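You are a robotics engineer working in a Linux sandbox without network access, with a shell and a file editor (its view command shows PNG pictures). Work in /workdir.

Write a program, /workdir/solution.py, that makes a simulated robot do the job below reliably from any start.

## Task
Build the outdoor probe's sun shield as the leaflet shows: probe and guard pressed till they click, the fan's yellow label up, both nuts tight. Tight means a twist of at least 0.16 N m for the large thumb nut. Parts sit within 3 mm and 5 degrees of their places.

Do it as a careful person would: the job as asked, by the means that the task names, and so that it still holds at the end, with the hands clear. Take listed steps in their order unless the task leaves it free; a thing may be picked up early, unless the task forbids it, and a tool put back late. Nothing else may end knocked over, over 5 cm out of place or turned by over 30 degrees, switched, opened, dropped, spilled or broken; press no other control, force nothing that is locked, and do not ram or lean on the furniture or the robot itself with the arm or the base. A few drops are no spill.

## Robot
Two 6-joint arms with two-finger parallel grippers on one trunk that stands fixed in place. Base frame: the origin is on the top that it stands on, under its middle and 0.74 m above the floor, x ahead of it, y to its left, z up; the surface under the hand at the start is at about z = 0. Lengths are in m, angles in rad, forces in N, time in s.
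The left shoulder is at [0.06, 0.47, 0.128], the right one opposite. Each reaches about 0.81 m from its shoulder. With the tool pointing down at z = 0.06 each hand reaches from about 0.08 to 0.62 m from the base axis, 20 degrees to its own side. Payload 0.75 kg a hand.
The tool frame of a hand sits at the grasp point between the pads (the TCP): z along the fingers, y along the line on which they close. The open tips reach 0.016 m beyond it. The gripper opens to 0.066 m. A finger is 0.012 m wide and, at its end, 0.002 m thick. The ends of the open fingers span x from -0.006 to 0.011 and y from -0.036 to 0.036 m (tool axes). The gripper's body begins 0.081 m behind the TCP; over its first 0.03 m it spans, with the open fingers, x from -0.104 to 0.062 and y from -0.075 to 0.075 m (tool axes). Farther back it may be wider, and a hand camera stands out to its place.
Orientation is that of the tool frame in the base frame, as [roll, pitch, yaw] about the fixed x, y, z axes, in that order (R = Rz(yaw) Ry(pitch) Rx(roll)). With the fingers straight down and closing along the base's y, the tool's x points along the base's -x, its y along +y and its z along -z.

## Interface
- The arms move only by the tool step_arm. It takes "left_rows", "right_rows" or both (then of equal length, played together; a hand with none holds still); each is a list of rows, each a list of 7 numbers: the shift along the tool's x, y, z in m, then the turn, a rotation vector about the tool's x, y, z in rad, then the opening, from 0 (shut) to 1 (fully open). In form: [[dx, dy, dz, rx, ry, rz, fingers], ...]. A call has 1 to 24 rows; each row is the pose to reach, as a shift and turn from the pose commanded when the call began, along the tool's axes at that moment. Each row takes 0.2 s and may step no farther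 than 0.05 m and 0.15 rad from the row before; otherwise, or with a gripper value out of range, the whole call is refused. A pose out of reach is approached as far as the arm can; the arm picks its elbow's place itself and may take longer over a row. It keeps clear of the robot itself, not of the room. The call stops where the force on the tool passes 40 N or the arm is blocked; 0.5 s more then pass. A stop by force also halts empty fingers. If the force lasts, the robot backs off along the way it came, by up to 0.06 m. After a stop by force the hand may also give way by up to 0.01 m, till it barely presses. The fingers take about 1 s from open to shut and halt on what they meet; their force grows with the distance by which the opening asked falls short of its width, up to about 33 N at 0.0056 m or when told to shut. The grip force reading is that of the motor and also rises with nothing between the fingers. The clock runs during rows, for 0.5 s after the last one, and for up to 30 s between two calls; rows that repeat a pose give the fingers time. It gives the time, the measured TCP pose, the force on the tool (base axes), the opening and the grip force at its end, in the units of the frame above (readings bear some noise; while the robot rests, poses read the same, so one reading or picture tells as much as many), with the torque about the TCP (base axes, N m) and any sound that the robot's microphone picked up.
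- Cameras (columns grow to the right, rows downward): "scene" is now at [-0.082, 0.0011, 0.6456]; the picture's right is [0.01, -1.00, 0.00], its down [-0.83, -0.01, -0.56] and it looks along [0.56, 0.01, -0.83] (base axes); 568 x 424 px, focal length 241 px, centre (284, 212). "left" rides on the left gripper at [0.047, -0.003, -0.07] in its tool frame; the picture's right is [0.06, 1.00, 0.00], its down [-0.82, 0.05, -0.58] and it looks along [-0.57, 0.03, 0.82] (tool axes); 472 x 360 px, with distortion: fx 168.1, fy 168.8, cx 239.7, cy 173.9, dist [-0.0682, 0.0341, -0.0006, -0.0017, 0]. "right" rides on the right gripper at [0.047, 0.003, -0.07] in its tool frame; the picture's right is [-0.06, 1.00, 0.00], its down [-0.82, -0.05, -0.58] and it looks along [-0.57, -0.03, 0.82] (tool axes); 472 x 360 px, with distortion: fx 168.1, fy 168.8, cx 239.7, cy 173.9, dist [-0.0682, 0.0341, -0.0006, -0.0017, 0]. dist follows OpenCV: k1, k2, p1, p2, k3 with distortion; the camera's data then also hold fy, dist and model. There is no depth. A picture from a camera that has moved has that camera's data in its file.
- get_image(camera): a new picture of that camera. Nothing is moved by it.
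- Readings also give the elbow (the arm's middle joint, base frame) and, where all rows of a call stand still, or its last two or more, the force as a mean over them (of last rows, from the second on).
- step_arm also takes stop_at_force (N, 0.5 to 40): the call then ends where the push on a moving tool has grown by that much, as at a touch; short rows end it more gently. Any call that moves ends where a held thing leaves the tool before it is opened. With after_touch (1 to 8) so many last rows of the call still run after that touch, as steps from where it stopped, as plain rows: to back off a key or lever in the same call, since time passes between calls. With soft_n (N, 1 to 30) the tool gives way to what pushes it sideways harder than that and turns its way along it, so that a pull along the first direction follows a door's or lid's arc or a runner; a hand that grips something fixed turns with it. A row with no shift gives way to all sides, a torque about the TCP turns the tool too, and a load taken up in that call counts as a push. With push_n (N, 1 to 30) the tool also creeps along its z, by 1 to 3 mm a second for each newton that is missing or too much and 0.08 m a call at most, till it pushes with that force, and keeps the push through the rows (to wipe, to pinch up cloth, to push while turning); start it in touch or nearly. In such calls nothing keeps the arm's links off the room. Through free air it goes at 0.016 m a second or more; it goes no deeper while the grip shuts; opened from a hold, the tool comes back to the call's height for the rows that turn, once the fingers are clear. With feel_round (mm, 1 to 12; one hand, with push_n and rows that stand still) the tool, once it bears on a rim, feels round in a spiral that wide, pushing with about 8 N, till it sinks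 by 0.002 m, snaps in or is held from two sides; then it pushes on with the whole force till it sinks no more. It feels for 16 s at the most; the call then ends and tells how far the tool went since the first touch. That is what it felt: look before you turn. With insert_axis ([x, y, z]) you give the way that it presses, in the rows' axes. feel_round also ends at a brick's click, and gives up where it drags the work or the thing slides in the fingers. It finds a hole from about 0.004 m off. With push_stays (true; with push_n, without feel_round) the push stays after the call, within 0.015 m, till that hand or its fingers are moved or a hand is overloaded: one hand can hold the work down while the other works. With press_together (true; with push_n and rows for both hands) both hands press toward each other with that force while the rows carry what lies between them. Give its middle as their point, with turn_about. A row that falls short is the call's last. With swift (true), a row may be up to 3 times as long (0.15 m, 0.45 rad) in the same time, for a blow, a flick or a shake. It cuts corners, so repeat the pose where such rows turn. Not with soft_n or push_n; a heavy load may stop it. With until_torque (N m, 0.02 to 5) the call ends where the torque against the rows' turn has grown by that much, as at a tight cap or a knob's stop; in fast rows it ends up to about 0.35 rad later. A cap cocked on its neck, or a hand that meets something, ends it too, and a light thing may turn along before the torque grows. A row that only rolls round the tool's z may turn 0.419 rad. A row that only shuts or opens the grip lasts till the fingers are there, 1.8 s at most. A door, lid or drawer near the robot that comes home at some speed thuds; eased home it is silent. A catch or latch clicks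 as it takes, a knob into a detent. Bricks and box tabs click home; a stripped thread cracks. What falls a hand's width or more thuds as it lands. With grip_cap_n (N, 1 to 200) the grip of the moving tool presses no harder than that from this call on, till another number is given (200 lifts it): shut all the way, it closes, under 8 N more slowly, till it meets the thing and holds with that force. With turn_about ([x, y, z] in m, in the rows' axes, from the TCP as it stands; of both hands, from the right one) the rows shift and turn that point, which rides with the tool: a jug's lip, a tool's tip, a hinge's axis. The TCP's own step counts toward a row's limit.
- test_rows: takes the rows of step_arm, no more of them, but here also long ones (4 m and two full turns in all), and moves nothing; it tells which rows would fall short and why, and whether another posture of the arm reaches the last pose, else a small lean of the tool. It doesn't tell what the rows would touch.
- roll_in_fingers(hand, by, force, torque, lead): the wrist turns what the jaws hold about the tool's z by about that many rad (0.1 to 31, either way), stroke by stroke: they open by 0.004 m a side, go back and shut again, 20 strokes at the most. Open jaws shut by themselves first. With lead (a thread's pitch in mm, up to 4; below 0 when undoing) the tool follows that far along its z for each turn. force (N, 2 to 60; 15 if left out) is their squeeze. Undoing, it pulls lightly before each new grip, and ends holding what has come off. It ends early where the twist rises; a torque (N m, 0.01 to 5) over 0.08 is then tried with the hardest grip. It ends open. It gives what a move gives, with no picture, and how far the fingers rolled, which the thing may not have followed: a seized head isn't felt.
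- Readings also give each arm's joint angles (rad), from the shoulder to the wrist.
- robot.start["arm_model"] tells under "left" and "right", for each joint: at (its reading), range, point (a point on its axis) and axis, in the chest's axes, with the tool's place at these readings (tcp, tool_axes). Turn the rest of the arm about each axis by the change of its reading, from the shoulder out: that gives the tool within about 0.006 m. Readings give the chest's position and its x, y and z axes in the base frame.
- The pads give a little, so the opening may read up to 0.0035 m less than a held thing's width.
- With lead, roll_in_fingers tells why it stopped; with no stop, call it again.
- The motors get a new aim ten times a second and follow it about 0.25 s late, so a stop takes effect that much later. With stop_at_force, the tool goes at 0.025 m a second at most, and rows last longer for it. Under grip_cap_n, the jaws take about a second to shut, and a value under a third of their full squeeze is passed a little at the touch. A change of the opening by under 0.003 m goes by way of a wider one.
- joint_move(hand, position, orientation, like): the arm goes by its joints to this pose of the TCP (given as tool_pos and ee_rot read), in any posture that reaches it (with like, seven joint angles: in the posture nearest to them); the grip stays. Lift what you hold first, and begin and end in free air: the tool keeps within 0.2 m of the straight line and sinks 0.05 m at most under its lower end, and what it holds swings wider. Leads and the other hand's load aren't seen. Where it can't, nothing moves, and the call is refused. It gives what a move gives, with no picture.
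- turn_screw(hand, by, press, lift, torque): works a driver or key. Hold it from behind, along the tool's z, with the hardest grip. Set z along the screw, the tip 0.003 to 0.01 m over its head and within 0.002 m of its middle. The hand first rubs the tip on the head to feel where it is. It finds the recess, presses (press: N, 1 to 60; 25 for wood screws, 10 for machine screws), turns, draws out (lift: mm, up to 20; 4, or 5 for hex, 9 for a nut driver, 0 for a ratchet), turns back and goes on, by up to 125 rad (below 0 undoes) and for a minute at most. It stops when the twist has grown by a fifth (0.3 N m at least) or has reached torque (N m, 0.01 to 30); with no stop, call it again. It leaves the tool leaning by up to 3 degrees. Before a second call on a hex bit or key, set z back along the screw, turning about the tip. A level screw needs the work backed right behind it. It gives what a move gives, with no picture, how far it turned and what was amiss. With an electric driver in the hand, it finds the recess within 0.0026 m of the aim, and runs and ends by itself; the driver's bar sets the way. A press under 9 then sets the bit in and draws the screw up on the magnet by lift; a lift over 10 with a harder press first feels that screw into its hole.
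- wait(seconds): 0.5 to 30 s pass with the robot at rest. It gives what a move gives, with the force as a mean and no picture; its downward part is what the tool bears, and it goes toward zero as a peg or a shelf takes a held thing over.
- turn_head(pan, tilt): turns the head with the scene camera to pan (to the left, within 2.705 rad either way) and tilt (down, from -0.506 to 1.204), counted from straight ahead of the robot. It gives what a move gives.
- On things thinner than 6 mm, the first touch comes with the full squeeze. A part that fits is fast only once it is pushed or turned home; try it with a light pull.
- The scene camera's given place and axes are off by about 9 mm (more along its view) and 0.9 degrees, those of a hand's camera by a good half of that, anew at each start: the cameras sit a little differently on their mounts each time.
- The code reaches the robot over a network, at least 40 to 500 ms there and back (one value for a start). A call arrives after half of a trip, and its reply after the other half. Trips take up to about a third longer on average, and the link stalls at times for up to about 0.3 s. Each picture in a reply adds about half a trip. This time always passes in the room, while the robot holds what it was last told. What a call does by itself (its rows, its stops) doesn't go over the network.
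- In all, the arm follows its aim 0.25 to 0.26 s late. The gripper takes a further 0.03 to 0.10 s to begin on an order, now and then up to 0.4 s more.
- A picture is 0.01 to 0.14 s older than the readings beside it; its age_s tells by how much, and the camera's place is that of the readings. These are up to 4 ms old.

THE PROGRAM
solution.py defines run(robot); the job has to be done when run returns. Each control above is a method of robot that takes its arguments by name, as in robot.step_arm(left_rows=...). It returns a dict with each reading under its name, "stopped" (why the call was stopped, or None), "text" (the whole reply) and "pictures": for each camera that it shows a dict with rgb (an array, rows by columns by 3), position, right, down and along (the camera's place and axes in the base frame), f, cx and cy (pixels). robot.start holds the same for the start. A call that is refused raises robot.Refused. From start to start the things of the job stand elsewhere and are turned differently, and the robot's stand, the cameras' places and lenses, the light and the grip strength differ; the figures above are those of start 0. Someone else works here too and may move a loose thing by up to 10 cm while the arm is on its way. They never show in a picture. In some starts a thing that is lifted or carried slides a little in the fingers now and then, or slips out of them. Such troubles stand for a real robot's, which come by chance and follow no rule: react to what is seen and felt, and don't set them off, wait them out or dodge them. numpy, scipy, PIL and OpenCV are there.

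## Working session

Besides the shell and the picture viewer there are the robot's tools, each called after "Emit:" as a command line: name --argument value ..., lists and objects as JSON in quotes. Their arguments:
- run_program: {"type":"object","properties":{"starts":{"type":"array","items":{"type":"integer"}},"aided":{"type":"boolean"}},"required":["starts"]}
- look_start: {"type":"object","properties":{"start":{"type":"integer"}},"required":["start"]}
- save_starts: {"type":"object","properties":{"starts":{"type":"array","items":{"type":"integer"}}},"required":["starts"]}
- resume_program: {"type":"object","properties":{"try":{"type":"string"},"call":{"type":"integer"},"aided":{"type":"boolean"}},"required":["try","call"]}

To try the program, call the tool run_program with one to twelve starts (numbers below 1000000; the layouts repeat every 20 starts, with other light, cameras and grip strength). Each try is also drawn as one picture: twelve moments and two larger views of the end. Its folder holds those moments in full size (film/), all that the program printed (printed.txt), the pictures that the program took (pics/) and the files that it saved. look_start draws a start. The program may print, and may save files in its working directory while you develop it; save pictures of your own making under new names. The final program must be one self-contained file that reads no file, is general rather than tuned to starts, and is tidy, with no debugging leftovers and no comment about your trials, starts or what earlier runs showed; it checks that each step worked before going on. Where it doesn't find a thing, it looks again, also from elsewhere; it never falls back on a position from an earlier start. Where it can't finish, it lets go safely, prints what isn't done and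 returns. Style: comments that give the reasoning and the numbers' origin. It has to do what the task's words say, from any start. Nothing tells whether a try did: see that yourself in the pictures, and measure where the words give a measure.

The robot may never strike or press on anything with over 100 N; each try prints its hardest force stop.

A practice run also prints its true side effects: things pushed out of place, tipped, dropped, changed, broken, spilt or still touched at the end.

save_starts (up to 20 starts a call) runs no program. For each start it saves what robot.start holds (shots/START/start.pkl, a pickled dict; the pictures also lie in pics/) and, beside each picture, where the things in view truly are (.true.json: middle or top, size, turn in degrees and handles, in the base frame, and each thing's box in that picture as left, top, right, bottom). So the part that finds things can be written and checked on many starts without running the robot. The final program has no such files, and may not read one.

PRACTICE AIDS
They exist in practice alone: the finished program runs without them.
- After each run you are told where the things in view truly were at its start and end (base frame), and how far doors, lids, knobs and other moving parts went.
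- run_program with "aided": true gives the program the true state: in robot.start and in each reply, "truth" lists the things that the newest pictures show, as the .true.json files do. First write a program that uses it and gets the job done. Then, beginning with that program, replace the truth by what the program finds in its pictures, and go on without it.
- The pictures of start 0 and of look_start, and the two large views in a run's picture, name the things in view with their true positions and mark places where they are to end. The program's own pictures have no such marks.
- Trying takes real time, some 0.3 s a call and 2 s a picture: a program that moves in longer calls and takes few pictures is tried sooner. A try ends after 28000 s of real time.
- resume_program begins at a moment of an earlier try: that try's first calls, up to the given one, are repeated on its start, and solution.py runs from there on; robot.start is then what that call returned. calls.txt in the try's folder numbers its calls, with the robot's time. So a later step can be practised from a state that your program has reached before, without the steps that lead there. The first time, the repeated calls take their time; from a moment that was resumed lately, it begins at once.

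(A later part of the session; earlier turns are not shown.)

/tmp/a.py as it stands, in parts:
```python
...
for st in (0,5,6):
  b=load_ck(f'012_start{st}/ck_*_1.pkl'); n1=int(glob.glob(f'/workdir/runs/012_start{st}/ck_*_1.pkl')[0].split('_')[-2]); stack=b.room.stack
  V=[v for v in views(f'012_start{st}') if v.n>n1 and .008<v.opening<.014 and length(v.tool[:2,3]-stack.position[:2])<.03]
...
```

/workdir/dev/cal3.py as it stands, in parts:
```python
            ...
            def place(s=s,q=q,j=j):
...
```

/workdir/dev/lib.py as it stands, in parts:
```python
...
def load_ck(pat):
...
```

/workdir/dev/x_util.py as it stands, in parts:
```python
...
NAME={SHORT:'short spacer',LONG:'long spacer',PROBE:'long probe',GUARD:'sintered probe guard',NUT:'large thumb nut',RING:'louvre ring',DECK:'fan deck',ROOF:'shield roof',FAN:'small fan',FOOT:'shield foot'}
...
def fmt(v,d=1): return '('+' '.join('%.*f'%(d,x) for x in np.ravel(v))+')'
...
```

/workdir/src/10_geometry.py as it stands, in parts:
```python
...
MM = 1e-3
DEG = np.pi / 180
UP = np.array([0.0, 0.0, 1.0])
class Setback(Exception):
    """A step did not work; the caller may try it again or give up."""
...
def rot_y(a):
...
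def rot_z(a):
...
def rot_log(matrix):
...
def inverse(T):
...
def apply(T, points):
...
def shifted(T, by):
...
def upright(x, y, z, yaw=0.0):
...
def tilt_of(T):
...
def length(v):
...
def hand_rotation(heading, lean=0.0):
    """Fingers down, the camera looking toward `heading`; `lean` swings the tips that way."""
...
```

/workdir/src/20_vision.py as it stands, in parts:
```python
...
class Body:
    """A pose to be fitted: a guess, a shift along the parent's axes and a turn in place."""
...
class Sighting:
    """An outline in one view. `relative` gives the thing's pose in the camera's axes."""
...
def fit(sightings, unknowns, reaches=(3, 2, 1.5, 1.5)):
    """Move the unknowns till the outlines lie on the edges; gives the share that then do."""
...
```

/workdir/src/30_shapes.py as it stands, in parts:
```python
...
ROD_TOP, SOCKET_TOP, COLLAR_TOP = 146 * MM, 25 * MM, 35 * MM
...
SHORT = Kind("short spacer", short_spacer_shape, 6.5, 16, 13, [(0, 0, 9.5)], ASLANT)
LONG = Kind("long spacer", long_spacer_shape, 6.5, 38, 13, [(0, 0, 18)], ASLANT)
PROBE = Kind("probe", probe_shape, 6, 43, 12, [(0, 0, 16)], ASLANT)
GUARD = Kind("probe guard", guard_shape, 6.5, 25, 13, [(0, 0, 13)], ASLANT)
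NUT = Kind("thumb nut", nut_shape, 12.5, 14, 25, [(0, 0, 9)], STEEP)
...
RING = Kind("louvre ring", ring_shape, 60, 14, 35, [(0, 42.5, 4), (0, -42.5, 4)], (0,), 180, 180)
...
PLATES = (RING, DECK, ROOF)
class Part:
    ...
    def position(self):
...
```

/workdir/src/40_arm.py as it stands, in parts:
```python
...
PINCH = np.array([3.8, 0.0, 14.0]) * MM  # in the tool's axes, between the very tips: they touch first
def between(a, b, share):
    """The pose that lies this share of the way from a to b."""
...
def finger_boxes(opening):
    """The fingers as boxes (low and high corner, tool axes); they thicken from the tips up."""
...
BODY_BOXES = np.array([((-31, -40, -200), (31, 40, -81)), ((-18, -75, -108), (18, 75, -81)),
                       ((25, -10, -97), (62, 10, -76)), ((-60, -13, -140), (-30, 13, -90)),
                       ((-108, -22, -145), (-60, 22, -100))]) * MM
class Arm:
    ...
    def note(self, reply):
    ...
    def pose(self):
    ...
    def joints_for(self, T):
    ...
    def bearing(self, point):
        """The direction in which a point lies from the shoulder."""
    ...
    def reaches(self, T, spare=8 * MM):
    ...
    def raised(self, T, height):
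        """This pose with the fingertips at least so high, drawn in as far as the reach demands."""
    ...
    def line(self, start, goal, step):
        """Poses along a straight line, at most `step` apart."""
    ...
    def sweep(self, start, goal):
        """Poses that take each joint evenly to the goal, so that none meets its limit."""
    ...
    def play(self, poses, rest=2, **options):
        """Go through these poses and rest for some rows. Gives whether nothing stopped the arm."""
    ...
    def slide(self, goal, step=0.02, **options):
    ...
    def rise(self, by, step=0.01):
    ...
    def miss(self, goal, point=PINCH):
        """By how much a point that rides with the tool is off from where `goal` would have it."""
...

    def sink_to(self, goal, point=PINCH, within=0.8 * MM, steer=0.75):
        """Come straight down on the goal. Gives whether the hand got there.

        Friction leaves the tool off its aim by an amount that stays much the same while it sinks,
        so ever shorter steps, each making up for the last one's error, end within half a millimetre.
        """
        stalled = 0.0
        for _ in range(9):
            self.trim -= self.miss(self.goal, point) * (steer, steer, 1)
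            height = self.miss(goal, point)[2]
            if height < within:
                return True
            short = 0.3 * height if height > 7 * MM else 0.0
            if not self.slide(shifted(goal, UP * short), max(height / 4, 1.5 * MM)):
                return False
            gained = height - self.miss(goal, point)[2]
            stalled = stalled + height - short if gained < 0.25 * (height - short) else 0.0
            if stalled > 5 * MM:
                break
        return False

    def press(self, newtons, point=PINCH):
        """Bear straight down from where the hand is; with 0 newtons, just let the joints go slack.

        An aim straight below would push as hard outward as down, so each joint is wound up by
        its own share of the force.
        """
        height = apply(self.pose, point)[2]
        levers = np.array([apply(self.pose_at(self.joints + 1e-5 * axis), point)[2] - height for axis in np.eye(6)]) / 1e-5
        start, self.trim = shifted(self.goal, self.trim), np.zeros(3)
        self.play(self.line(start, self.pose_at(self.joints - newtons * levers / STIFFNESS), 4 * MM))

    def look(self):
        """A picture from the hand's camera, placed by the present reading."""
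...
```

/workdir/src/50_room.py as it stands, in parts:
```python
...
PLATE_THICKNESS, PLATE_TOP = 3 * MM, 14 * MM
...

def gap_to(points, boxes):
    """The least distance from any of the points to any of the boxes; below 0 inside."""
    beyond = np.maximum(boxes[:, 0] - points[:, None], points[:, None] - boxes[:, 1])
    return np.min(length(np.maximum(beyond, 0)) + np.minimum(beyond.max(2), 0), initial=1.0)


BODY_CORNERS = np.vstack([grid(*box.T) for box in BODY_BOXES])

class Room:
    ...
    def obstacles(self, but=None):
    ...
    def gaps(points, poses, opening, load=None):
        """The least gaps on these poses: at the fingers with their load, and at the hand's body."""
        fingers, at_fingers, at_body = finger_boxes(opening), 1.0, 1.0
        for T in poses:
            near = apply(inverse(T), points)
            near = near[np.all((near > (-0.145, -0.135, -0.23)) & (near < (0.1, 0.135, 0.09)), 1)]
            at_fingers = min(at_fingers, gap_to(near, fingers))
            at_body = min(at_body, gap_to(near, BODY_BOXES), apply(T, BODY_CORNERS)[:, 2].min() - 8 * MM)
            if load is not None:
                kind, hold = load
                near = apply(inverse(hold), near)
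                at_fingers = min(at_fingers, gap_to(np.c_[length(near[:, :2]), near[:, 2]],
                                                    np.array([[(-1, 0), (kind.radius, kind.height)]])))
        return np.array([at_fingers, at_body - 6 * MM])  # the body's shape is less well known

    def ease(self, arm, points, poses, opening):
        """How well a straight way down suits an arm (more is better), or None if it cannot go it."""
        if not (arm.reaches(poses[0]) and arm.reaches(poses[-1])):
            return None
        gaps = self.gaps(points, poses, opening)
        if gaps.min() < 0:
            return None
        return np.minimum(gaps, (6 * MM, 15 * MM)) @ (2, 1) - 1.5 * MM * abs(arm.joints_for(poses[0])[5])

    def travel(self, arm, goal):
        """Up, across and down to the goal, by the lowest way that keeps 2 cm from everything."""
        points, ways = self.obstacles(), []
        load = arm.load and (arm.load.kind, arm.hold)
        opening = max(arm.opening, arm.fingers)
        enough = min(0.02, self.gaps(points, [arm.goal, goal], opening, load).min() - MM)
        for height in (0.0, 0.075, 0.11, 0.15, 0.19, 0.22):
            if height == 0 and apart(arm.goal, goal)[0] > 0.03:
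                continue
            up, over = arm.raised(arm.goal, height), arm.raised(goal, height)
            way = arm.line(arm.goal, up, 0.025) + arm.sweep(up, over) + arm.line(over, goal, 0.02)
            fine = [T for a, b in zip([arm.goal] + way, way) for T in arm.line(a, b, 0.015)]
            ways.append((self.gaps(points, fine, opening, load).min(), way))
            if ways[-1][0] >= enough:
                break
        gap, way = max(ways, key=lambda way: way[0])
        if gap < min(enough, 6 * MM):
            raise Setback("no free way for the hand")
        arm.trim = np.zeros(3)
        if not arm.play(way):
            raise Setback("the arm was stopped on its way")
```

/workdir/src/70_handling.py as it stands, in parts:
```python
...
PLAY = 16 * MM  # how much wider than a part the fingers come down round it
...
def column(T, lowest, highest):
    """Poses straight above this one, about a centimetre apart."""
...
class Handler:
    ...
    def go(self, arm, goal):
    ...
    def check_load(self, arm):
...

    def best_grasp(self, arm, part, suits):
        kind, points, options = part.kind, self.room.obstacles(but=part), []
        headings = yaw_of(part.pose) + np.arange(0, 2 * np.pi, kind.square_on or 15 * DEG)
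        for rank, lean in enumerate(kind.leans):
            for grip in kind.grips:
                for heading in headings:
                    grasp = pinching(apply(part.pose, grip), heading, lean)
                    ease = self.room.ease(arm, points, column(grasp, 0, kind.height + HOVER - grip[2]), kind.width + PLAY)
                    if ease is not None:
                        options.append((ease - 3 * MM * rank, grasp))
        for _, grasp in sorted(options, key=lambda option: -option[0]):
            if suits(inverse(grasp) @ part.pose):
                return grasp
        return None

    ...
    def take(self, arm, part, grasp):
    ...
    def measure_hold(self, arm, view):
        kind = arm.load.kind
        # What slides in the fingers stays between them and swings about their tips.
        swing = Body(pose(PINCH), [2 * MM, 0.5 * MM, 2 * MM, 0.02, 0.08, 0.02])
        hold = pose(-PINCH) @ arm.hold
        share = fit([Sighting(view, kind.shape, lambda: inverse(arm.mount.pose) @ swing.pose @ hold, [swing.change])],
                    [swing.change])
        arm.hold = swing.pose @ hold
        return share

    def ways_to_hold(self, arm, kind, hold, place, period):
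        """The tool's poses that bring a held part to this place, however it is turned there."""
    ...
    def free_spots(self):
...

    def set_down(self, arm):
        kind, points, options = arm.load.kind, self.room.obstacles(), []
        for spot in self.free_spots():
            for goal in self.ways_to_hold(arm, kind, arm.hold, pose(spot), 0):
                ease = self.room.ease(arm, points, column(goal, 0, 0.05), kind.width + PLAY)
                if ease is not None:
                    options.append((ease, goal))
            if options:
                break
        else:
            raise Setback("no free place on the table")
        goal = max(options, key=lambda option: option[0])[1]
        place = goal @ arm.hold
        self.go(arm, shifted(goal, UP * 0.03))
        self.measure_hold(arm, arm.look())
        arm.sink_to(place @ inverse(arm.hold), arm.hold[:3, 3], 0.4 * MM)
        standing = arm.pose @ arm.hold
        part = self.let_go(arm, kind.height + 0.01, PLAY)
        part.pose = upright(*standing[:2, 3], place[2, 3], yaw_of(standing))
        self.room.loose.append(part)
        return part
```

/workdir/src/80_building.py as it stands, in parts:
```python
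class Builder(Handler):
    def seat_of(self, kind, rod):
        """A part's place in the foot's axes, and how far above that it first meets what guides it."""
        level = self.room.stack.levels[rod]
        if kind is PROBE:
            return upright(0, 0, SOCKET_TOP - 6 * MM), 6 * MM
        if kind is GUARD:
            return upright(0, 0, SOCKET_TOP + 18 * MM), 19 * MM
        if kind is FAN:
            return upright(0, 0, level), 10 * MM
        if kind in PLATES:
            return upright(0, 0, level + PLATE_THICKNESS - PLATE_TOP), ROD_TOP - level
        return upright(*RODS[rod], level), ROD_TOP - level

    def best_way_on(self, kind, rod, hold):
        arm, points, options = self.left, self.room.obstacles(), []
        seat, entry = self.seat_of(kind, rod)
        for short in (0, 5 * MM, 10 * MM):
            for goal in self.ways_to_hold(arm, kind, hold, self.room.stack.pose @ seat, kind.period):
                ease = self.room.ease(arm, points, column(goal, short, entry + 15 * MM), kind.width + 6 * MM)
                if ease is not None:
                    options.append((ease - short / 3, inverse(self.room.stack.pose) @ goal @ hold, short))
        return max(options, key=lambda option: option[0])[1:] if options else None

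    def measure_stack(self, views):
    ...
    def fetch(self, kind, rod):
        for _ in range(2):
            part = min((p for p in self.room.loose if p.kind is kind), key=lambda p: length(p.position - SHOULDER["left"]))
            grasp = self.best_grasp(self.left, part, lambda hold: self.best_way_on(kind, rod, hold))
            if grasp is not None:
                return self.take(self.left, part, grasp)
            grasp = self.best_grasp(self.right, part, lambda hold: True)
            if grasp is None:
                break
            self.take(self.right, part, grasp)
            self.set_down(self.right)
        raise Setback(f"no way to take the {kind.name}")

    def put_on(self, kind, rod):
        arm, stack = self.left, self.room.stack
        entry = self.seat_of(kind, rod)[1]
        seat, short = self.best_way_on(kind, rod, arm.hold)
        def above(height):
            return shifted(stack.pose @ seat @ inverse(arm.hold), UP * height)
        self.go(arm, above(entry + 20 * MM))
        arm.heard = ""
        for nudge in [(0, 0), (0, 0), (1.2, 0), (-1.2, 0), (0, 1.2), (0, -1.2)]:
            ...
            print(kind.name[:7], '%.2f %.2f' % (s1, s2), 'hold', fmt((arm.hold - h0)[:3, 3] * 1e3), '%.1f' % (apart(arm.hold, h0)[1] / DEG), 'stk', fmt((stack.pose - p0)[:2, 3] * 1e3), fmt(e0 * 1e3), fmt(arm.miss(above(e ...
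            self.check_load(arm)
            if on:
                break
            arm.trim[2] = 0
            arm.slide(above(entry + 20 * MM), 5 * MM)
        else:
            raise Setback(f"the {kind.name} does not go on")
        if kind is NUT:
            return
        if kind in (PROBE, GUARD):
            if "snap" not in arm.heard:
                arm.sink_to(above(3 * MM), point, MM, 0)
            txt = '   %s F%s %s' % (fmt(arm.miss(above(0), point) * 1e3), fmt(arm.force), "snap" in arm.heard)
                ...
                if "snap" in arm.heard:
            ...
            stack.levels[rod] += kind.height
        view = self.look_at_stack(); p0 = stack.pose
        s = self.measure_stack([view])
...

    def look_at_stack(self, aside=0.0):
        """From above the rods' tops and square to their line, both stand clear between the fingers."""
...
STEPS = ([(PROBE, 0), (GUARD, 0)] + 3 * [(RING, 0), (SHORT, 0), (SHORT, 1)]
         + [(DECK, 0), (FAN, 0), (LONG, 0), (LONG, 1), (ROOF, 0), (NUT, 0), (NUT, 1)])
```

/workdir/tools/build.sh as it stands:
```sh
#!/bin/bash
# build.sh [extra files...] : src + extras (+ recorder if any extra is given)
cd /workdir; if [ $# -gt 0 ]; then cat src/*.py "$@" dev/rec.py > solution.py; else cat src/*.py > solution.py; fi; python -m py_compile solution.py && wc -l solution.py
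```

View /workdir/v/a.png

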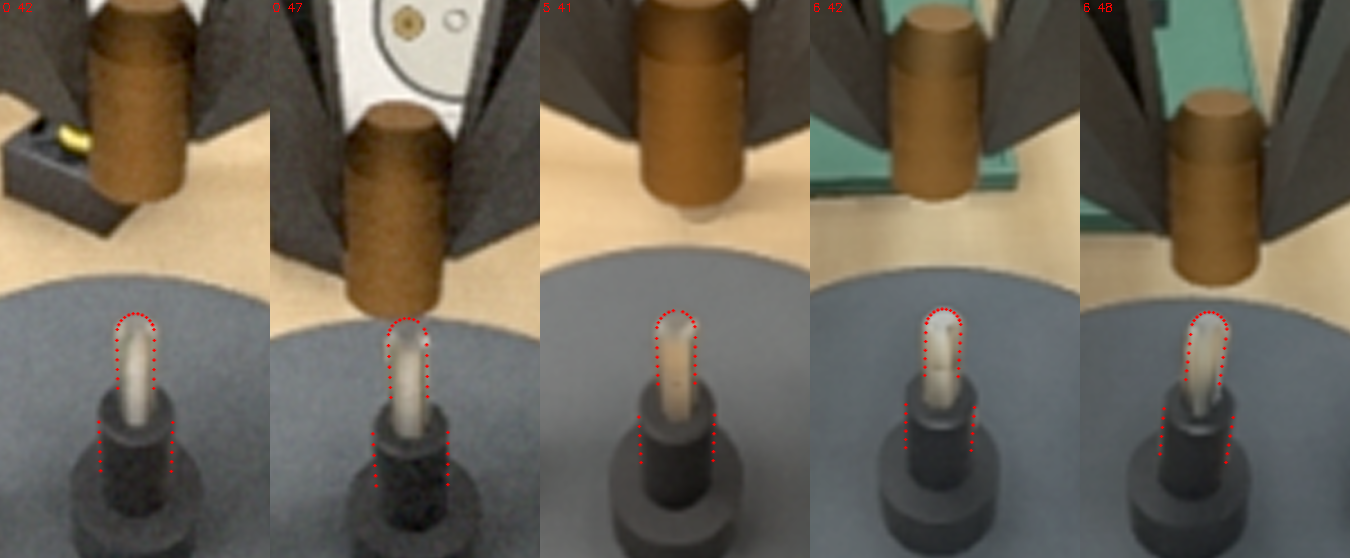

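```bash
cd /workdir; python - <<'E'
p='src/40_arm.py'; s=open(p).read()
a=s.index("    def sink_to("); b=s.index("    def press(")
s=s[:a]+'''    def sink_to(self, goal, point=PINCH, within=0.8 * MM, steer=0.7):
        """Come straight down on the goal. Gives whether the hand got there.

        Friction leaves the tool off its aim by an amount that stays much the same while it sinks,
        so ever shorter steps, each making up for the last one's error, end within half a millimetre.
        """
        stalled = 0.0
        for _ in range(9):
            height = self.miss(goal, point)[2]
            if height < within:
                return True
            if stalled > 5 * MM:
                break
            short = 0.35 * height if height > 5 * MM else 0.0
            if not self.slide(shifted(goal, UP * short), max(height / 4, 1.5 * MM)):
                break
            gained = height - self.miss(goal, point)[2]
            stalled = stalled + height - short if gained < 0.25 * (height - short) else 0.0
            self.trim -= self.miss(self.goal, point) * ((0, 0, 1) if stalled else (steer, steer, 1))
        return False

'''+s[b:]
open(p,'w').write(s)

p='src/50_room.py'; s=open(p).read()
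s=s.replace("at_body - 6 * MM","at_body - 1.5 * MM").replace("(6 * MM, 15 * MM)","(6 * MM, 20 * MM)")
a=s.index("    def travel(")
s=s[:a]+'''    def travel(self, arm, goal):
        """Up, across and down to the goal, by the lowest way that keeps 2 cm from everything.

        The way always ends sinking by more than the joints' slack, so the hand is ready to sink on.
        """
        points, ways = self.obstacles(), []
        load = arm.load and (arm.load.kind, arm.hold)
        opening = max(arm.opening, arm.fingers)
        enough = min(0.02, self.gaps(points, [arm.goal, goal], opening, load).min() - MM)
        lowest = apply(goal, PINCH)[2] + 0.02
        for height in sorted({max(lowest, height) for height in (0.07, 0.11, 0.15, 0.19, 0.22)}):
            up, over = arm.raised(arm.goal, height), arm.raised(goal, height)
            way = arm.line(arm.goal, up, 0.025) + arm.sweep(up, over) + arm.line(over, goal, 0.02)
            fine = [T for a, b in zip([arm.goal] + way, way) for T in arm.line(a, b, 0.015)]
            ways.append((self.gaps(points, fine, opening, load).min(), way))
            if ways[-1][0] >= enough:
                break
        gap, way = max(ways, key=lambda way: way[0])
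        if gap < min(enough, 6 * MM):
            raise Setback("no free way for the hand")
        arm.trim = np.zeros(3)
        if not arm.play(way[:-1] + [between(way[-2], goal, 0.7), goal]):
            raise Setback("the arm was stopped on its way")
        arm.trim = -arm.miss(goal)
'''
open(p,'w').write(s)

p='src/80_building.py'; s=open(p).read()
s=s.replace("SOCKET_TOP - 6 * MM), 6 * MM","SOCKET_TOP - 5.5 * MM), 5.5 * MM").replace("SOCKET_TOP + 18 * MM), 19 * MM","SOCKET_TOP + 19 * MM), 18.5 * MM")
s=s.replace("for short in (0, 5 * MM, 10 * MM):","for short in np.arange(0, 21, 5) * MM if kind in (RING, SHORT, LONG) else [0]:")
a=s.index("    def put_on("); b=s.index("        if kind is NUT:\n            return")
s=s[:a]+'''    def probe_tip(self, view):
        """How far the seated probe's tip stands off the foot's axis: its plug has some play."""
        stack = self.room.stack
        pivot = Body(shifted(stack.pose, UP * SOCKET_TOP), [0.4 * MM, 0.4 * MM, 0.3 * MM, 0.05, 0.05, 1e-4])
        plug = pose(-5.5 * MM * UP)
        fit([Sighting(view, seated_probe_shape, lambda: inverse(view.place()) @ pivot.pose @ plug, [pivot.change])],
            [pivot.change], (5, 3, 2, 1.5))
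        return (apply(pivot.pose @ plug, UP * PROBE.height) - stack.position) * (1, 1, 0)

    def put_on(self, kind, rod):
        arm, stack = self.left, self.room.stack
        entry = self.seat_of(kind, rod)[1]
        seat, short = self.best_way_on(kind, rod, arm.hold)
        def above(height):
            return shifted(stack.pose @ seat @ inverse(arm.hold), UP * height)
        arm.heard = ""
        for nudge in [(0, 0), (-1, 0), (1, 0), (0, 1.2), (0, -1.2)]:
            self.go(arm, above(entry + 22 * MM))
            self.robot.note('hover', kind=kind.name)
            view = arm.look()
            h0 = arm.hold; p0 = stack.pose
            s1 = self.measure_hold(arm, view)
            s2 = 0 if kind in PLATES else self.measure_stack([view])
            point, nudge = arm.hold[:3, 3], rot_z(arm.bearing(stack.position)) @ (nudge[0] - 0.4, nudge[1], 0) * MM
            if kind is GUARD:
                nudge += self.probe_tip(view)
            arm.sink_to(shifted(above(entry + 2 * MM), nudge), point)
            e0 = arm.miss(above(entry), point) - nudge
            on = arm.sink_to(shifted(above(entry - 5 * MM), nudge), point, 2 * MM, 0)
            e1 = arm.miss(above(entry), point) - nudge
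            on = on and length(e1[:2]) < 3 * MM
            R = rot_z(-arm.bearing(stack.position)) * 1e3
            print(kind.name[:7], '%.2f %.2f' % (s1, s2), 'hold', fmt((arm.hold - h0)[:3, 3] * 1e3), fmt(rot_log(arm.hold[:3,:3] @ h0[:3,:3].T) / DEG), 'stk', fmt((stack.pose - p0)[:2, 3] * 1e3), fmt(R @ e0), fmt(R @ e1), on)
            self.check_load(arm)
            if on:
                break
            arm.trim[2] = 0
            arm.rise(0.025)
        else:
            raise Setback(f"the {kind.name} does not go on")
'''+s[b:]
s=s.replace("        view = self.look_at_stack(); p0","        self.robot.note('after', kind=kind.name)\n        view = self.look_at_stack(); p0")
open(p,'w').write(s)
E
tools/build.sh dev/x_util.py dev/x_aided.py
```

```text
1214 solution.py
```

Emit:
run_program --starts '[0,5,6]' --aided true

```text
start 0: the program ran to its end; ended at 164 s after 87 calls; force stops 0; side effects: none; picture: runs/013_start0/film.png
truly, at the start (base frame, m): shield foot middle [0.367, 0.107, 0.073], turned -90.0 degrees; louvre ring middle [0.269, 0.362, 0.012], turned 20.0 degrees; short spacer middle [0.4, -0.283, 0.013], turned 159.0 degrees; short spacer middle [0.276, -0.041, 0.013], turned -76.0 degrees; louvre ring middle [0.231, 0.134, 0.007], turned 90.0 degrees; short spacer middle [0.34, -0.149, 0.013], turned -76.0 degrees; louvre ring middle [0.409, 0.444, 0.012], turned -85.0 degrees; short spacer middle [0.422, 0.004, 0.008], turned -77.0 degrees; short spacer middle [0.458, -0.261, 0.013], turned -53.0 degrees; fan deck middle [0.421, 0.305, 0.017], turned -85.0 degrees; small fan middle [0.485, 0.096, 0.01], turned 47.0 degrees; shield roof middle [0.432, -0.083, 0.019], turned -90.0 degrees; long spacer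 middle [0.37, -0.304, 0.019], turned 140.0 degrees; long spacer middle [0.373, -0.187, 0.024], turned 149.0 degrees; long probe middle [0.178, -0.209, 0.022], turned -161.0 degrees; sintered probe guard middle [0.233, 0.224, 0.018], turned 169.0 degrees
truly, at the end (base frame, m): shield foot middle [0.367, 0.107, 0.073], turned -90.0 degrees; louvre ring middle [0.269, 0.362, 0.012], turned 20.0 degrees; short spacer middle [0.4, -0.283, 0.013], turned 159.0 degrees; louvre ring middle [0.231, 0.134, 0.007], turned 90.0 degrees; short spacer middle [0.34, -0.149, 0.013], turned -76.0 degrees; louvre ring middle [0.409, 0.444, 0.012], turned -85.0 degrees; short spacer middle [0.422, 0.004, 0.008], turned -77.0 degrees; short spacer middle [0.458, -0.261, 0.013], turned -53.0 degrees; fan deck middle [0.421, 0.305, 0.017], turned -85.0 degrees; small fan middle [0.485, 0.096, 0.01], turned 47.0 degrees; shield roof middle [0.432, -0.083, 0.019], turned -90.0 degrees; long spacer middle [0.37, -0.304, 0.019], turned 140.0 degrees; long spacer middle [0.373, -0.187, 0.024], turned 149.0 degrees; long probe middle [0.367, 0.107, 0.041], turned -75.0 degrees; sintered probe guard middle [0.368, 0.106, 0.057], turned -134.0 degrees; large thumb nut middle [0.098, -0.157, 0.007], turned 95.0 degrees
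18 0.8024193548387096
probe 0.75 0.65 hold (-0.4 0.0 -1.3) (-0.7 -1.3 0.5) stk (0.6 -0.3) (0.4 0.1 1.8) (0.4 -0.1 -4.2) True
   (-0.0 -0.1 1.3) F(-3.1 2.1 7.9) False
     6 (-0.1 -0.1 1.0) F(-0.8 0.1 6.0) heard: snap after 0.87 (-0.5 0.1) 0.0 true (-0.1 1.0 1.0)T1 foot (-0.1 -0.0 0.0)T0
probe g 0.68 0.81 hold (1.8 0.0 -1.8) (-0.1 1.6 0.1) stk (0.2 -0.1) (0.2 -0.0 2.3) (2.7 0.2 0.4) False
probe g 0.73 0.76 hold (1.2 -0.0 -1.4) (0.0 0.4 -0.0) stk (0.1 -0.1) (0.0 0.8 2.3) (0.5 -0.2 -3.3) True
   (-2.4 -1.5 3.8) F(-1.7 0.8 4.5) False
     6 (-3.2 -0.6 1.8) F(-0.9 -0.1 4.6) heard: snap after 0.87 (-0.1 0.4) 0.4 true (0.7 -1.3 0.5)T2 foot (-0.3 -0.3 0.0)T0
SETBACK no way to take the louvre ring
SETBACK no way to take the louvre ring
SETBACK no way to take the louvre ring
CRASH TypeError('cannot unpack non-iterable NoneType object') [('run', 1189), ('put_on', 1064)]
real 204 s cpu 6 s

start 5: the program ran to its end; ended at 147 s after 78 calls; force stops 0; side effects: none; picture: runs/013_start5/film.png
truly, at the start (base frame, m): shield foot middle [0.378, 0.105, 0.073], turned -89.0 degrees; louvre ring middle [0.262, 0.444, 0.012], turned -83.0 degrees; short spacer middle [0.134, -0.089, 0.008], turned 27.0 degrees; short spacer middle [0.335, -0.021, 0.013], turned 175.0 degrees; louvre ring middle [0.28, 0.305, 0.012], turned -83.0 degrees; short spacer middle [0.152, -0.195, 0.008], turned -132.0 degrees; short spacer middle [0.196, -0.053, 0.008], turned 26.0 degrees; louvre ring middle [0.401, 0.461, 0.012], turned -83.0 degrees; short spacer middle [0.269, 0.193, 0.008], turned -50.0 degrees; short spacer middle [0.5, 0.026, 0.008], turned 2.0 degrees; fan deck middle [0.419, 0.322, 0.017], turned -83.0 degrees; small fan middle [0.42, -0.218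, 0.015], turned -94.0 degrees; shield roof middle [0.432, -0.083, 0.019], turned -90.0 degrees; long spacer middle [0.47, 0.107, 0.019], turned 129.0 degrees; long spacer middle [0.281, -0.111, 0.024], turned 34.0 degrees; long probe middle [0.5, 0.072, 0.022], turned -5.0 degrees
truly, at the end (base frame, m): shield foot middle [0.378, 0.105, 0.073], turned -89.0 degrees; louvre ring middle [0.262, 0.444, 0.012], turned -83.0 degrees; short spacer middle [0.335, -0.021, 0.013], turned 175.0 degrees; louvre ring middle [0.28, 0.305, 0.012], turned -83.0 degrees; short spacer middle [0.152, -0.195, 0.008], turned -132.0 degrees; louvre ring middle [0.401, 0.461, 0.012], turned -83.0 degrees; short spacer middle [0.5, 0.026, 0.008], turned 2.0 degrees; fan deck middle [0.419, 0.322, 0.017], turned -83.0 degrees; small fan middle [0.42, -0.218, 0.015], turned -94.0 degrees; shield roof middle [0.432, -0.083, 0.019], turned -90.0 degrees; long spacer middle [0.47, 0.107, 0.019], turned 129.0 degrees; long spacer middle [0.281, -0.111, 0.024], turned 34.0 degrees; long probe middle [0.377, 0.106, 0.041], turned 32.0 degrees; sintered probe guard middle [0.377, 0.106, 0.058], turned -27.0 degrees; large thumb nut middle [0.341, -0.271, 0.012], turned -53.0 degrees; large thumb nut middle [0.279, -0.262, 0.012], turned -104.0 degrees
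16 0.872255489021956
probe 0.84 0.66 hold (-0.1 -0.0 -0.2) (0.3 1.4 -0.2) stk (-0.0 0.3) (0.8 -0.4 2.3) (1.0 0.3 -4.7) True
   (0.6 -0.3 0.8) F(-1.4 1.1 6.7) True after 0.93 (0.1 -0.2) 0.0 true (-1.5 -0.4 -0.0)T2 foot (-0.5 -0.4 0.0)T0
probe g 0.95 0.76 hold (0.6 -0.2 -1.5) (0.1 1.2 -0.0) stk (-0.3 0.1) (0.4 0.5 1.6) (-0.4 -0.5 -5.1) True
   (-1.8 0.0 3.9) F(0.2 -0.3 2.1) False
     6 (-2.3 0.3 1.9) F(1.8 -2.6 4.5) heard: snap after 0.91 (0.2 -0.1) 0.4 true (-1.5 0.5 1.5)T3 foot (-0.5 -0.5 0.0)T0
SETBACK no way to take the louvre ring
SETBACK no way to take the louvre ring
SETBACK no way to take the louvre ring
CRASH TypeError('cannot unpack non-iterable NoneType object') [('run', 1189), ('put_on', 1064)]
real 182 s cpu 5 s

start 6: the program ran to its end; ended at 135 s after 77 calls; force stops 0; side effects: none; picture: runs/013_start6/film.png
truly, at the start (base frame, m): shield foot middle [0.253, 0.107, 0.073], turned -7.0 degrees; louvre ring middle [0.302, 0.432, 0.012], turned -90.0 degrees; short spacer middle [0.481, -0.303, 0.008], turned 68.0 degrees; short spacer middle [0.547, -0.165, 0.008], turned -69.0 degrees; louvre ring middle [0.302, 0.292, 0.012], turned -90.0 degrees; short spacer middle [0.253, -0.03, 0.013], turned 143.0 degrees; short spacer middle [0.27, -0.194, 0.013], turned 58.0 degrees; louvre ring middle [0.442, 0.431, 0.012], turned -90.0 degrees; short spacer middle [0.43, 0.007, 0.008], turned 172.0 degrees; short spacer middle [0.167, -0.281, 0.008], turned -166.0 degrees; fan deck middle [0.442, 0.291, 0.017], turned -90.0 degrees; small fan middle [0.343, -0.218, 0.015], turned 18.0 degrees; shield roof middle [0.432, -0.083, 0.019], turned -90.0 degrees; long spacer middle [0.45, 0.045, 0.019], turned -3.0 degrees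; long spacer middle [0.385, -0.279, 0.024], turned -93.0 degrees; long probe middle [0.233, -0.146, 0.027], turned -96.0 degrees
truly, at the end (base frame, m): shield foot middle [0.253, 0.107, 0.073], turned -7.0 degrees; louvre ring middle [0.302, 0.432, 0.012], turned -90.0 degrees; louvre ring middle [0.302, 0.292, 0.012], turned -90.0 degrees; short spacer middle [0.253, -0.03, 0.013], turned 143.0 degrees; short spacer middle [0.27, -0.194, 0.013], turned 58.0 degrees; louvre ring middle [0.442, 0.431, 0.012], turned -90.0 degrees; short spacer middle [0.43, 0.007, 0.008], turned 172.0 degrees; short spacer middle [0.167, -0.281, 0.008], turned -166.0 degrees; fan deck middle [0.442, 0.291, 0.017], turned -90.0 degrees; small fan middle [0.343, -0.218, 0.015], turned 18.0 degrees; shield roof middle [0.432, -0.083, 0.019], turned -90.0 degrees; long spacer middle [0.45, 0.045, 0.019], turned -3.0 degrees; long spacer middle [0.385, -0.279, 0.024], turned -93.0 degrees; long probe middle [0.253, 0.107, 0.041], turned -111.0 degrees; sintered probe guard middle [0.253, 0.107, 0.058], turned -7.0 degrees; large thumb nut middle [0.405, 0.202, 0.007], turned -122.0 degrees
18 0.771255060728745
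probe 0.84 0.77 hold (-0.1 -0.0 0.4) (-0.3 0.4 0.2) stk (0.0 0.2) (-0.5 0.8 2.0) (0.0 0.1 -3.2) True
   (-0.1 0.4 2.3) F(-1.2 5.0 9.6) False
     6 (0.0 0.2 0.7) F(2.2 -3.1 5.2) heard: snap after 0.84 (0.0 -0.4) 0.3 true (-0.3 1.2 1.0)T2 foot (-0.3 1.2 0.0)T0
probe g 1.00 0.83 hold (0.7 -0.1 -0.2) (-0.3 0.5 0.2) stk (0.0 0.5) (0.5 -0.2 1.3) (0.2 0.1 -5.7) True
   (0.5 -0.2 3.3) F(0.1 0.5 2.6) False
     6 (0.2 0.9 1.2) F(-0.5 0.8 7.0) heard: snap after 0.83 (-0.2 -0.5) 0.4 true (-0.1 1.2 1.5)T0 foot (-0.1 1.2 0.0)T0
SETBACK no way to take the louvre ring
SETBACK no way to take the louvre ring
SETBACK no way to take the louvre ring
CRASH TypeError('cannot unpack non-iterable NoneType object') [('run', 1189), ('put_on', 1064)]
real 166 s cpu 5 s
```

```bash
cd /workdir; sed -i 's/012_start/013_start/; s/int(b.room.gaps(b.room.obstacles(),column(G,s,entry),k.width+.006)\[j\]\*1e3)/round(float(b.room.gaps(b.room.obstacles(),column(G,s,entry),k.width+.006)[j]*1e3),1)/' /tmp/a.py; OMP_NUM_THREADS=1 python /tmp/a.py | awk 'NR%5==2'; cat > /tmp/b.py <<'E'
exec(open('/workdir/dev/lib.py').read())
L=lg.load('013_start0')
ims=[]
for n,kw,o in L:
    if n in('start','get_image') and 'scene' in o['pictures']: ims.append(o['pictures']['scene']['rgb'][...,::-1])
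print(len(ims))
E
python /tmp/b.py; ls runs/013_start0/film; python -c "
from PIL import Image; print(Image.open('/workdir/runs/013_start0/film.png').size, Image.open(sorted(__import__('glob').glob('/workdir/runs/013_start0/film/*'))[5]).size)"
```

```text
0 53 0.58 (-0.0 -0.0 -0.0) (-3.4 -1.4 -0.0) tip (-0.9 2.2 62.4) [3]
13
00_0s.png
01_15s.png
02_31s.png
03_42s.png
04_61s.png
05_85s.png
06_105s.png
07_126s.png
08_143s.png
09_149s.png
10_158s.png
11_164s.png
(1280, 1000) (640, 400)
```

```bash
cd /workdir; cat > /tmp/c.py <<'E'
exec(open('/workdir/dev/lib.py').read())
b=load_ck(f'013_start5/ck_*_2.pkl'); arm=b.left; stack=b.room.stack
for kind,rod in STEPS[2:]:
    part=[p for p in b.room.loose if p.kind is kind]
    part=part[0] if part else Part(kind,upright(.18,0,0))
    if part in b.room.loose: b.room.loose.remove(part)
    if part.position[1]<.1: part.pose=upright(.18,0.1,0)
    t=time.time(); g=b.best_grasp(arm,part,lambda hold:b.best_way_on(kind,rod,hold))
    seat,entry=b.seat_of(kind,rod)
    if g is None:
        g=b.best_grasp(arm,part,lambda hold:True); hold=inverse(g)@part.pose
        print(kind.name,'NONE',[(bool(arm.reaches(G)),fmt([b.room.gaps(b.room.obstacles(),column(G,s,entry),kind.width+.006)*1e3 for s in (0,.015,.02)])) for G in b.ways_to_hold(arm,kind,hold,stack.pose@seat,kind.period)][:4])
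    else:
        hold=inverse(g)@part.pose; seat,short=b.best_way_on(kind,rod,hold); G=stack.pose@seat@inverse(hold)
        print(kind.name,'lean %.0f short %.0f'%(180-tilt_of(g)/DEG,short*1e3),'roll %.0f'%(arm.joints_for(G)[5]/DEG),fmt(b.room.gaps(b.room.obstacles(),column(G,short,entry),kind.width+.006)*1e3),'%.1fs'%(time.time()-t))
    part.pose=seat; stack.fitted.append(part)
    if kind in PLATES: stack.levels=[l+PLATE_THICKNESS for l in stack.levels]
    elif kind in(SHORT,LONG): stack.levels[rod]+=kind.height
E
OMP_NUM_THREADS=1 python /tmp/c.py
```

```text
louvre ring NONE [(True, '(-5.0 -0.1 1.0 -0.1 1.1 -0.1)'), (True, '(-5.0 -0.1 1.0 -0.1 1.0 -0.1)')]
short spacer lean 30 short 15 roll -82 (6.7 20.3) 3.5s
short spacer lean 30 short 15 roll -5 (6.7 20.3) 4.2s
louvre ring lean 0 short 20 roll 35 (4.4 14.6) 0.5s
short spacer lean 30 short 0 roll -92 (5.4 23.3) 4.5s
short spacer lean 30 short 5 roll -5 (6.7 27.6) 5.8s
louvre ring lean 0 short 5 roll 35 (4.4 18.6) 1.1s
short spacer lean 30 short 0 roll -63 (5.5 29.8) 6.6s
short spacer lean 30 short 5 roll -5 (6.7 44.0) 3.9s
fan deck lean 0 short 0 roll 39 (21.6 42.0) 0.1s
fan lean 0 short 0 roll 39 (2.7 52.0) 0.2sTraceback (most recent call last):
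  File "/tmp/c.py", line 11, in <module>
    g=b.best_grasp(arm,part,lambda hold:True); hold=inverse(g)@part.pose
                                                    ~~~~~~~^^^
  File "/workdir/src/10_geometry.py", line 54, in inverse
    return pose(-T[:3, :3].T @ T[:3, 3], T[:3, :3].T)
                 ~^^^^^^^^
TypeError: 'NoneType' object is not subscriptable
```

```bash
cd /workdir; python - <<'E'
p='src/50_room.py'; s=open(p).read()
a=s.index("def gap_to("); b=s.index("BODY_CORNERS =")
s=s[:a]+'''def gap_to(points, boxes, enough=0.025):
    """The least distance from any of the points to any of the boxes, up to `enough`; below 0 inside."""
    points = points[np.all((points > boxes[:, 0].min(0) - enough) & (points < boxes[:, 1].max(0) + enough), 1)]
    beyond = np.maximum(boxes[:, 0] - points[:, None], points[:, None] - boxes[:, 1])
    return np.min(length(np.maximum(beyond, 0)) + np.minimum(beyond.max(2), 0), initial=enough)


'''+s[b:]
a=s.index("        fingers, at_fingers, at_body ="); b=s.index("    def ease(")
s=s[:a]+'''        near = np.vstack([apply(inverse(T), points[length(points - apply(T, -0.06 * UP)) < 0.18]) for T in poses])
        at_fingers = gap_to(near, finger_boxes(opening))
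        at_body = min(gap_to(near, BODY_BOXES), min(apply(T, BODY_CORNERS)[:, 2].min() for T in poses) - 0.012)
        if load is not None:
            kind, hold = load
            near = apply(inverse(hold), near)
            at_fingers = min(at_fingers, gap_to(np.c_[length(near[:, :2]), near[:, 2]],
                                                np.array([[(-1, 0), (kind.radius, kind.height)]])))
        return np.array([at_fingers, at_body])

'''+s[b:]
open(p,'w').write(s)

p='src/70_handling.py'; s=open(p).read()
s=s.replace("def best_grasp(self, arm, part, suits):","def best_grasp(self, arm, part, leans, suits):").replace("enumerate(kind.leans)","enumerate(leans)")
a=s.index("    def set_down("); b=s.index("        place = goal @ arm.hold")
s=s[:a]+'''    def best_way_down(self, arm, kind, hold):
        points, options = self.room.obstacles(), []
        for spot in self.free_spots():
            for goal in self.ways_to_hold(arm, kind, hold, pose(spot), 0):
                ease = self.room.ease(arm, points, column(goal, 0, 0.05), kind.width + PLAY)
                if ease is not None:
                    options.append((ease, goal))
            if options:
                return max(options, key=lambda option: option[0])[1]
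        return None

    def set_down(self, arm):
        kind = arm.load.kind
        goal = self.best_way_down(arm, kind, arm.hold)
'''+s[b:]
open(p,'w').write(s)

p='src/80_building.py'; s=open(p).read()
a=s.index("            grasp = self.best_grasp(self.left, part, lambda"); b=s.index('        raise Setback(f"no way to take')
s=s[:a]+'''            grasp = self.best_grasp(self.left, part, kind.leans, lambda hold: self.best_way_on(kind, rod, hold))
            if grasp is not None:
                return self.take(self.left, part, grasp)
            for arm in (self.left, self.right):
                grasp = self.best_grasp(arm, part, np.array([30, 20, 40, 10, 0]) * DEG,
                                        lambda hold: self.best_way_down(arm, kind, hold) is not None)
                if grasp is not None:
                    self.take(arm, part, grasp)
                    self.set_down(arm)
                    break
            else:
                break
'''+s[b:]
s=s.replace("self.robot.note('hover', kind=kind.name)","self.robot.note('hover', kind=NAME[kind], hold=arm.hold)")
open(p,'w').write(s)

p='src/70_handling.py'; s=open(p).read()
a=s.index("        # What slides in the fingers"); b=s.index("        share = fit([Sighting(view, kind.shape, lambda: inverse(arm.mount")
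s=s[:a]+'''        # What slides in the fingers stays between them, goes mostly up or down, and swings about their tips.
        plumb = pose(PINCH, rot_y(np.pi - tilt_of(arm.goal)))
        swing = Body(np.eye(4), [0.6 * MM, 0.5 * MM, 2 * MM, 0.05 if kind in PLATES else 0.02, 0.08, 0.04])
        hold = inverse(plumb) @ arm.hold
'''+s[b:]
s=s.replace("inverse(arm.mount.pose) @ swing.pose @ hold","inverse(arm.mount.pose) @ plumb @ swing.pose @ hold").replace("arm.hold = swing.pose @ hold","arm.hold = plumb @ swing.pose @ hold")
open(p,'w').write(s)
E
sed -i 's/b.best_grasp(arm,part,lambda/b.best_grasp(arm,part,kind.leans,lambda/g; s/if part.position\[1\]<.1:/if part.position[1]<.12:/' /tmp/c.py; cat >> /tmp/c.py <<'E'
T=pose((0,0,0),hand_rotation(.3,.5)); print((T@pose(PINCH, rot_y(np.pi - tilt_of(T))))[:3,2]*10)
E
OMP_NUM_THREADS=1 python /tmp/c.py
```

```text
louvre ring lean 0 short 15 roll 42 (1.0 1.4) 0.2s
short spacer lean 30 short 10 roll -82 (6.7 18.4) 1.2s
short spacer lean 30 short 10 roll -5 (6.7 18.4) 1.3s
louvre ring lean 0 short 20 roll 35 (4.4 16.1) 0.4s
short spacer lean 30 short 0 roll -92 (5.4 24.8) 1.0s
short spacer lean 30 short 5 roll -5 (6.7 25.0) 1.2s
louvre ring lean 0 short 5 roll 35 (4.4 20.1) 0.2s
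short spacer lean 30 short 5 roll -16 (6.7 19.9) 0.9s
short spacer lean 30 short 5 roll -5 (6.7 25.0) 1.0s
fan deck lean 0 short 0 roll 39 (21.6 25.0) 0.1s
fan lean 0 short 0 roll 39 (2.7 25.0) 0.1s
long spacer lean 30 short 10 roll 37 (5.9 25.0) 0.7s
long spacer lean 30 short 5 roll 68 (6.7 25.0) 0.9s
roof lean 20 short 0 roll -78 (11.9 25.0) 0.2s
thumb nut lean 0 short 0 roll 6 (7.0 25.0) 0.3s
thumb nut lean 0 short 0 roll -3 (7.0 25.0) 0.3s
[ -0.0  -0.0 -10.0]
```

```bash
cd /workdir; tools/build.sh dev/x_util.py dev/x_aided.py; ls runs/013_start*/ck*_2.pkl; sed -n '55,66p' runs/013_start6/calls.txt | cut -c1-120
```

```text
1219 solution.py
runs/013_start0/ck_131.1_0.3507_68_2.pkl
runs/013_start5/ck_116.0_0.3647_59_2.pkl
runs/013_start6/ck_105.7_0.2530_58_2.pkl
55 101.7 s step_arm
56 104.3 s step_arm
57 104.5 s get_image
58 105.7 s wait
59 111.4 s step_arm
60 113.2 s turn_head
61 113.3 s get_image
62 116.3 s turn_head
63 116.4 s get_image
64 118.6 s turn_head
65 118.8 s get_image
66 121.4 s turn_head
```

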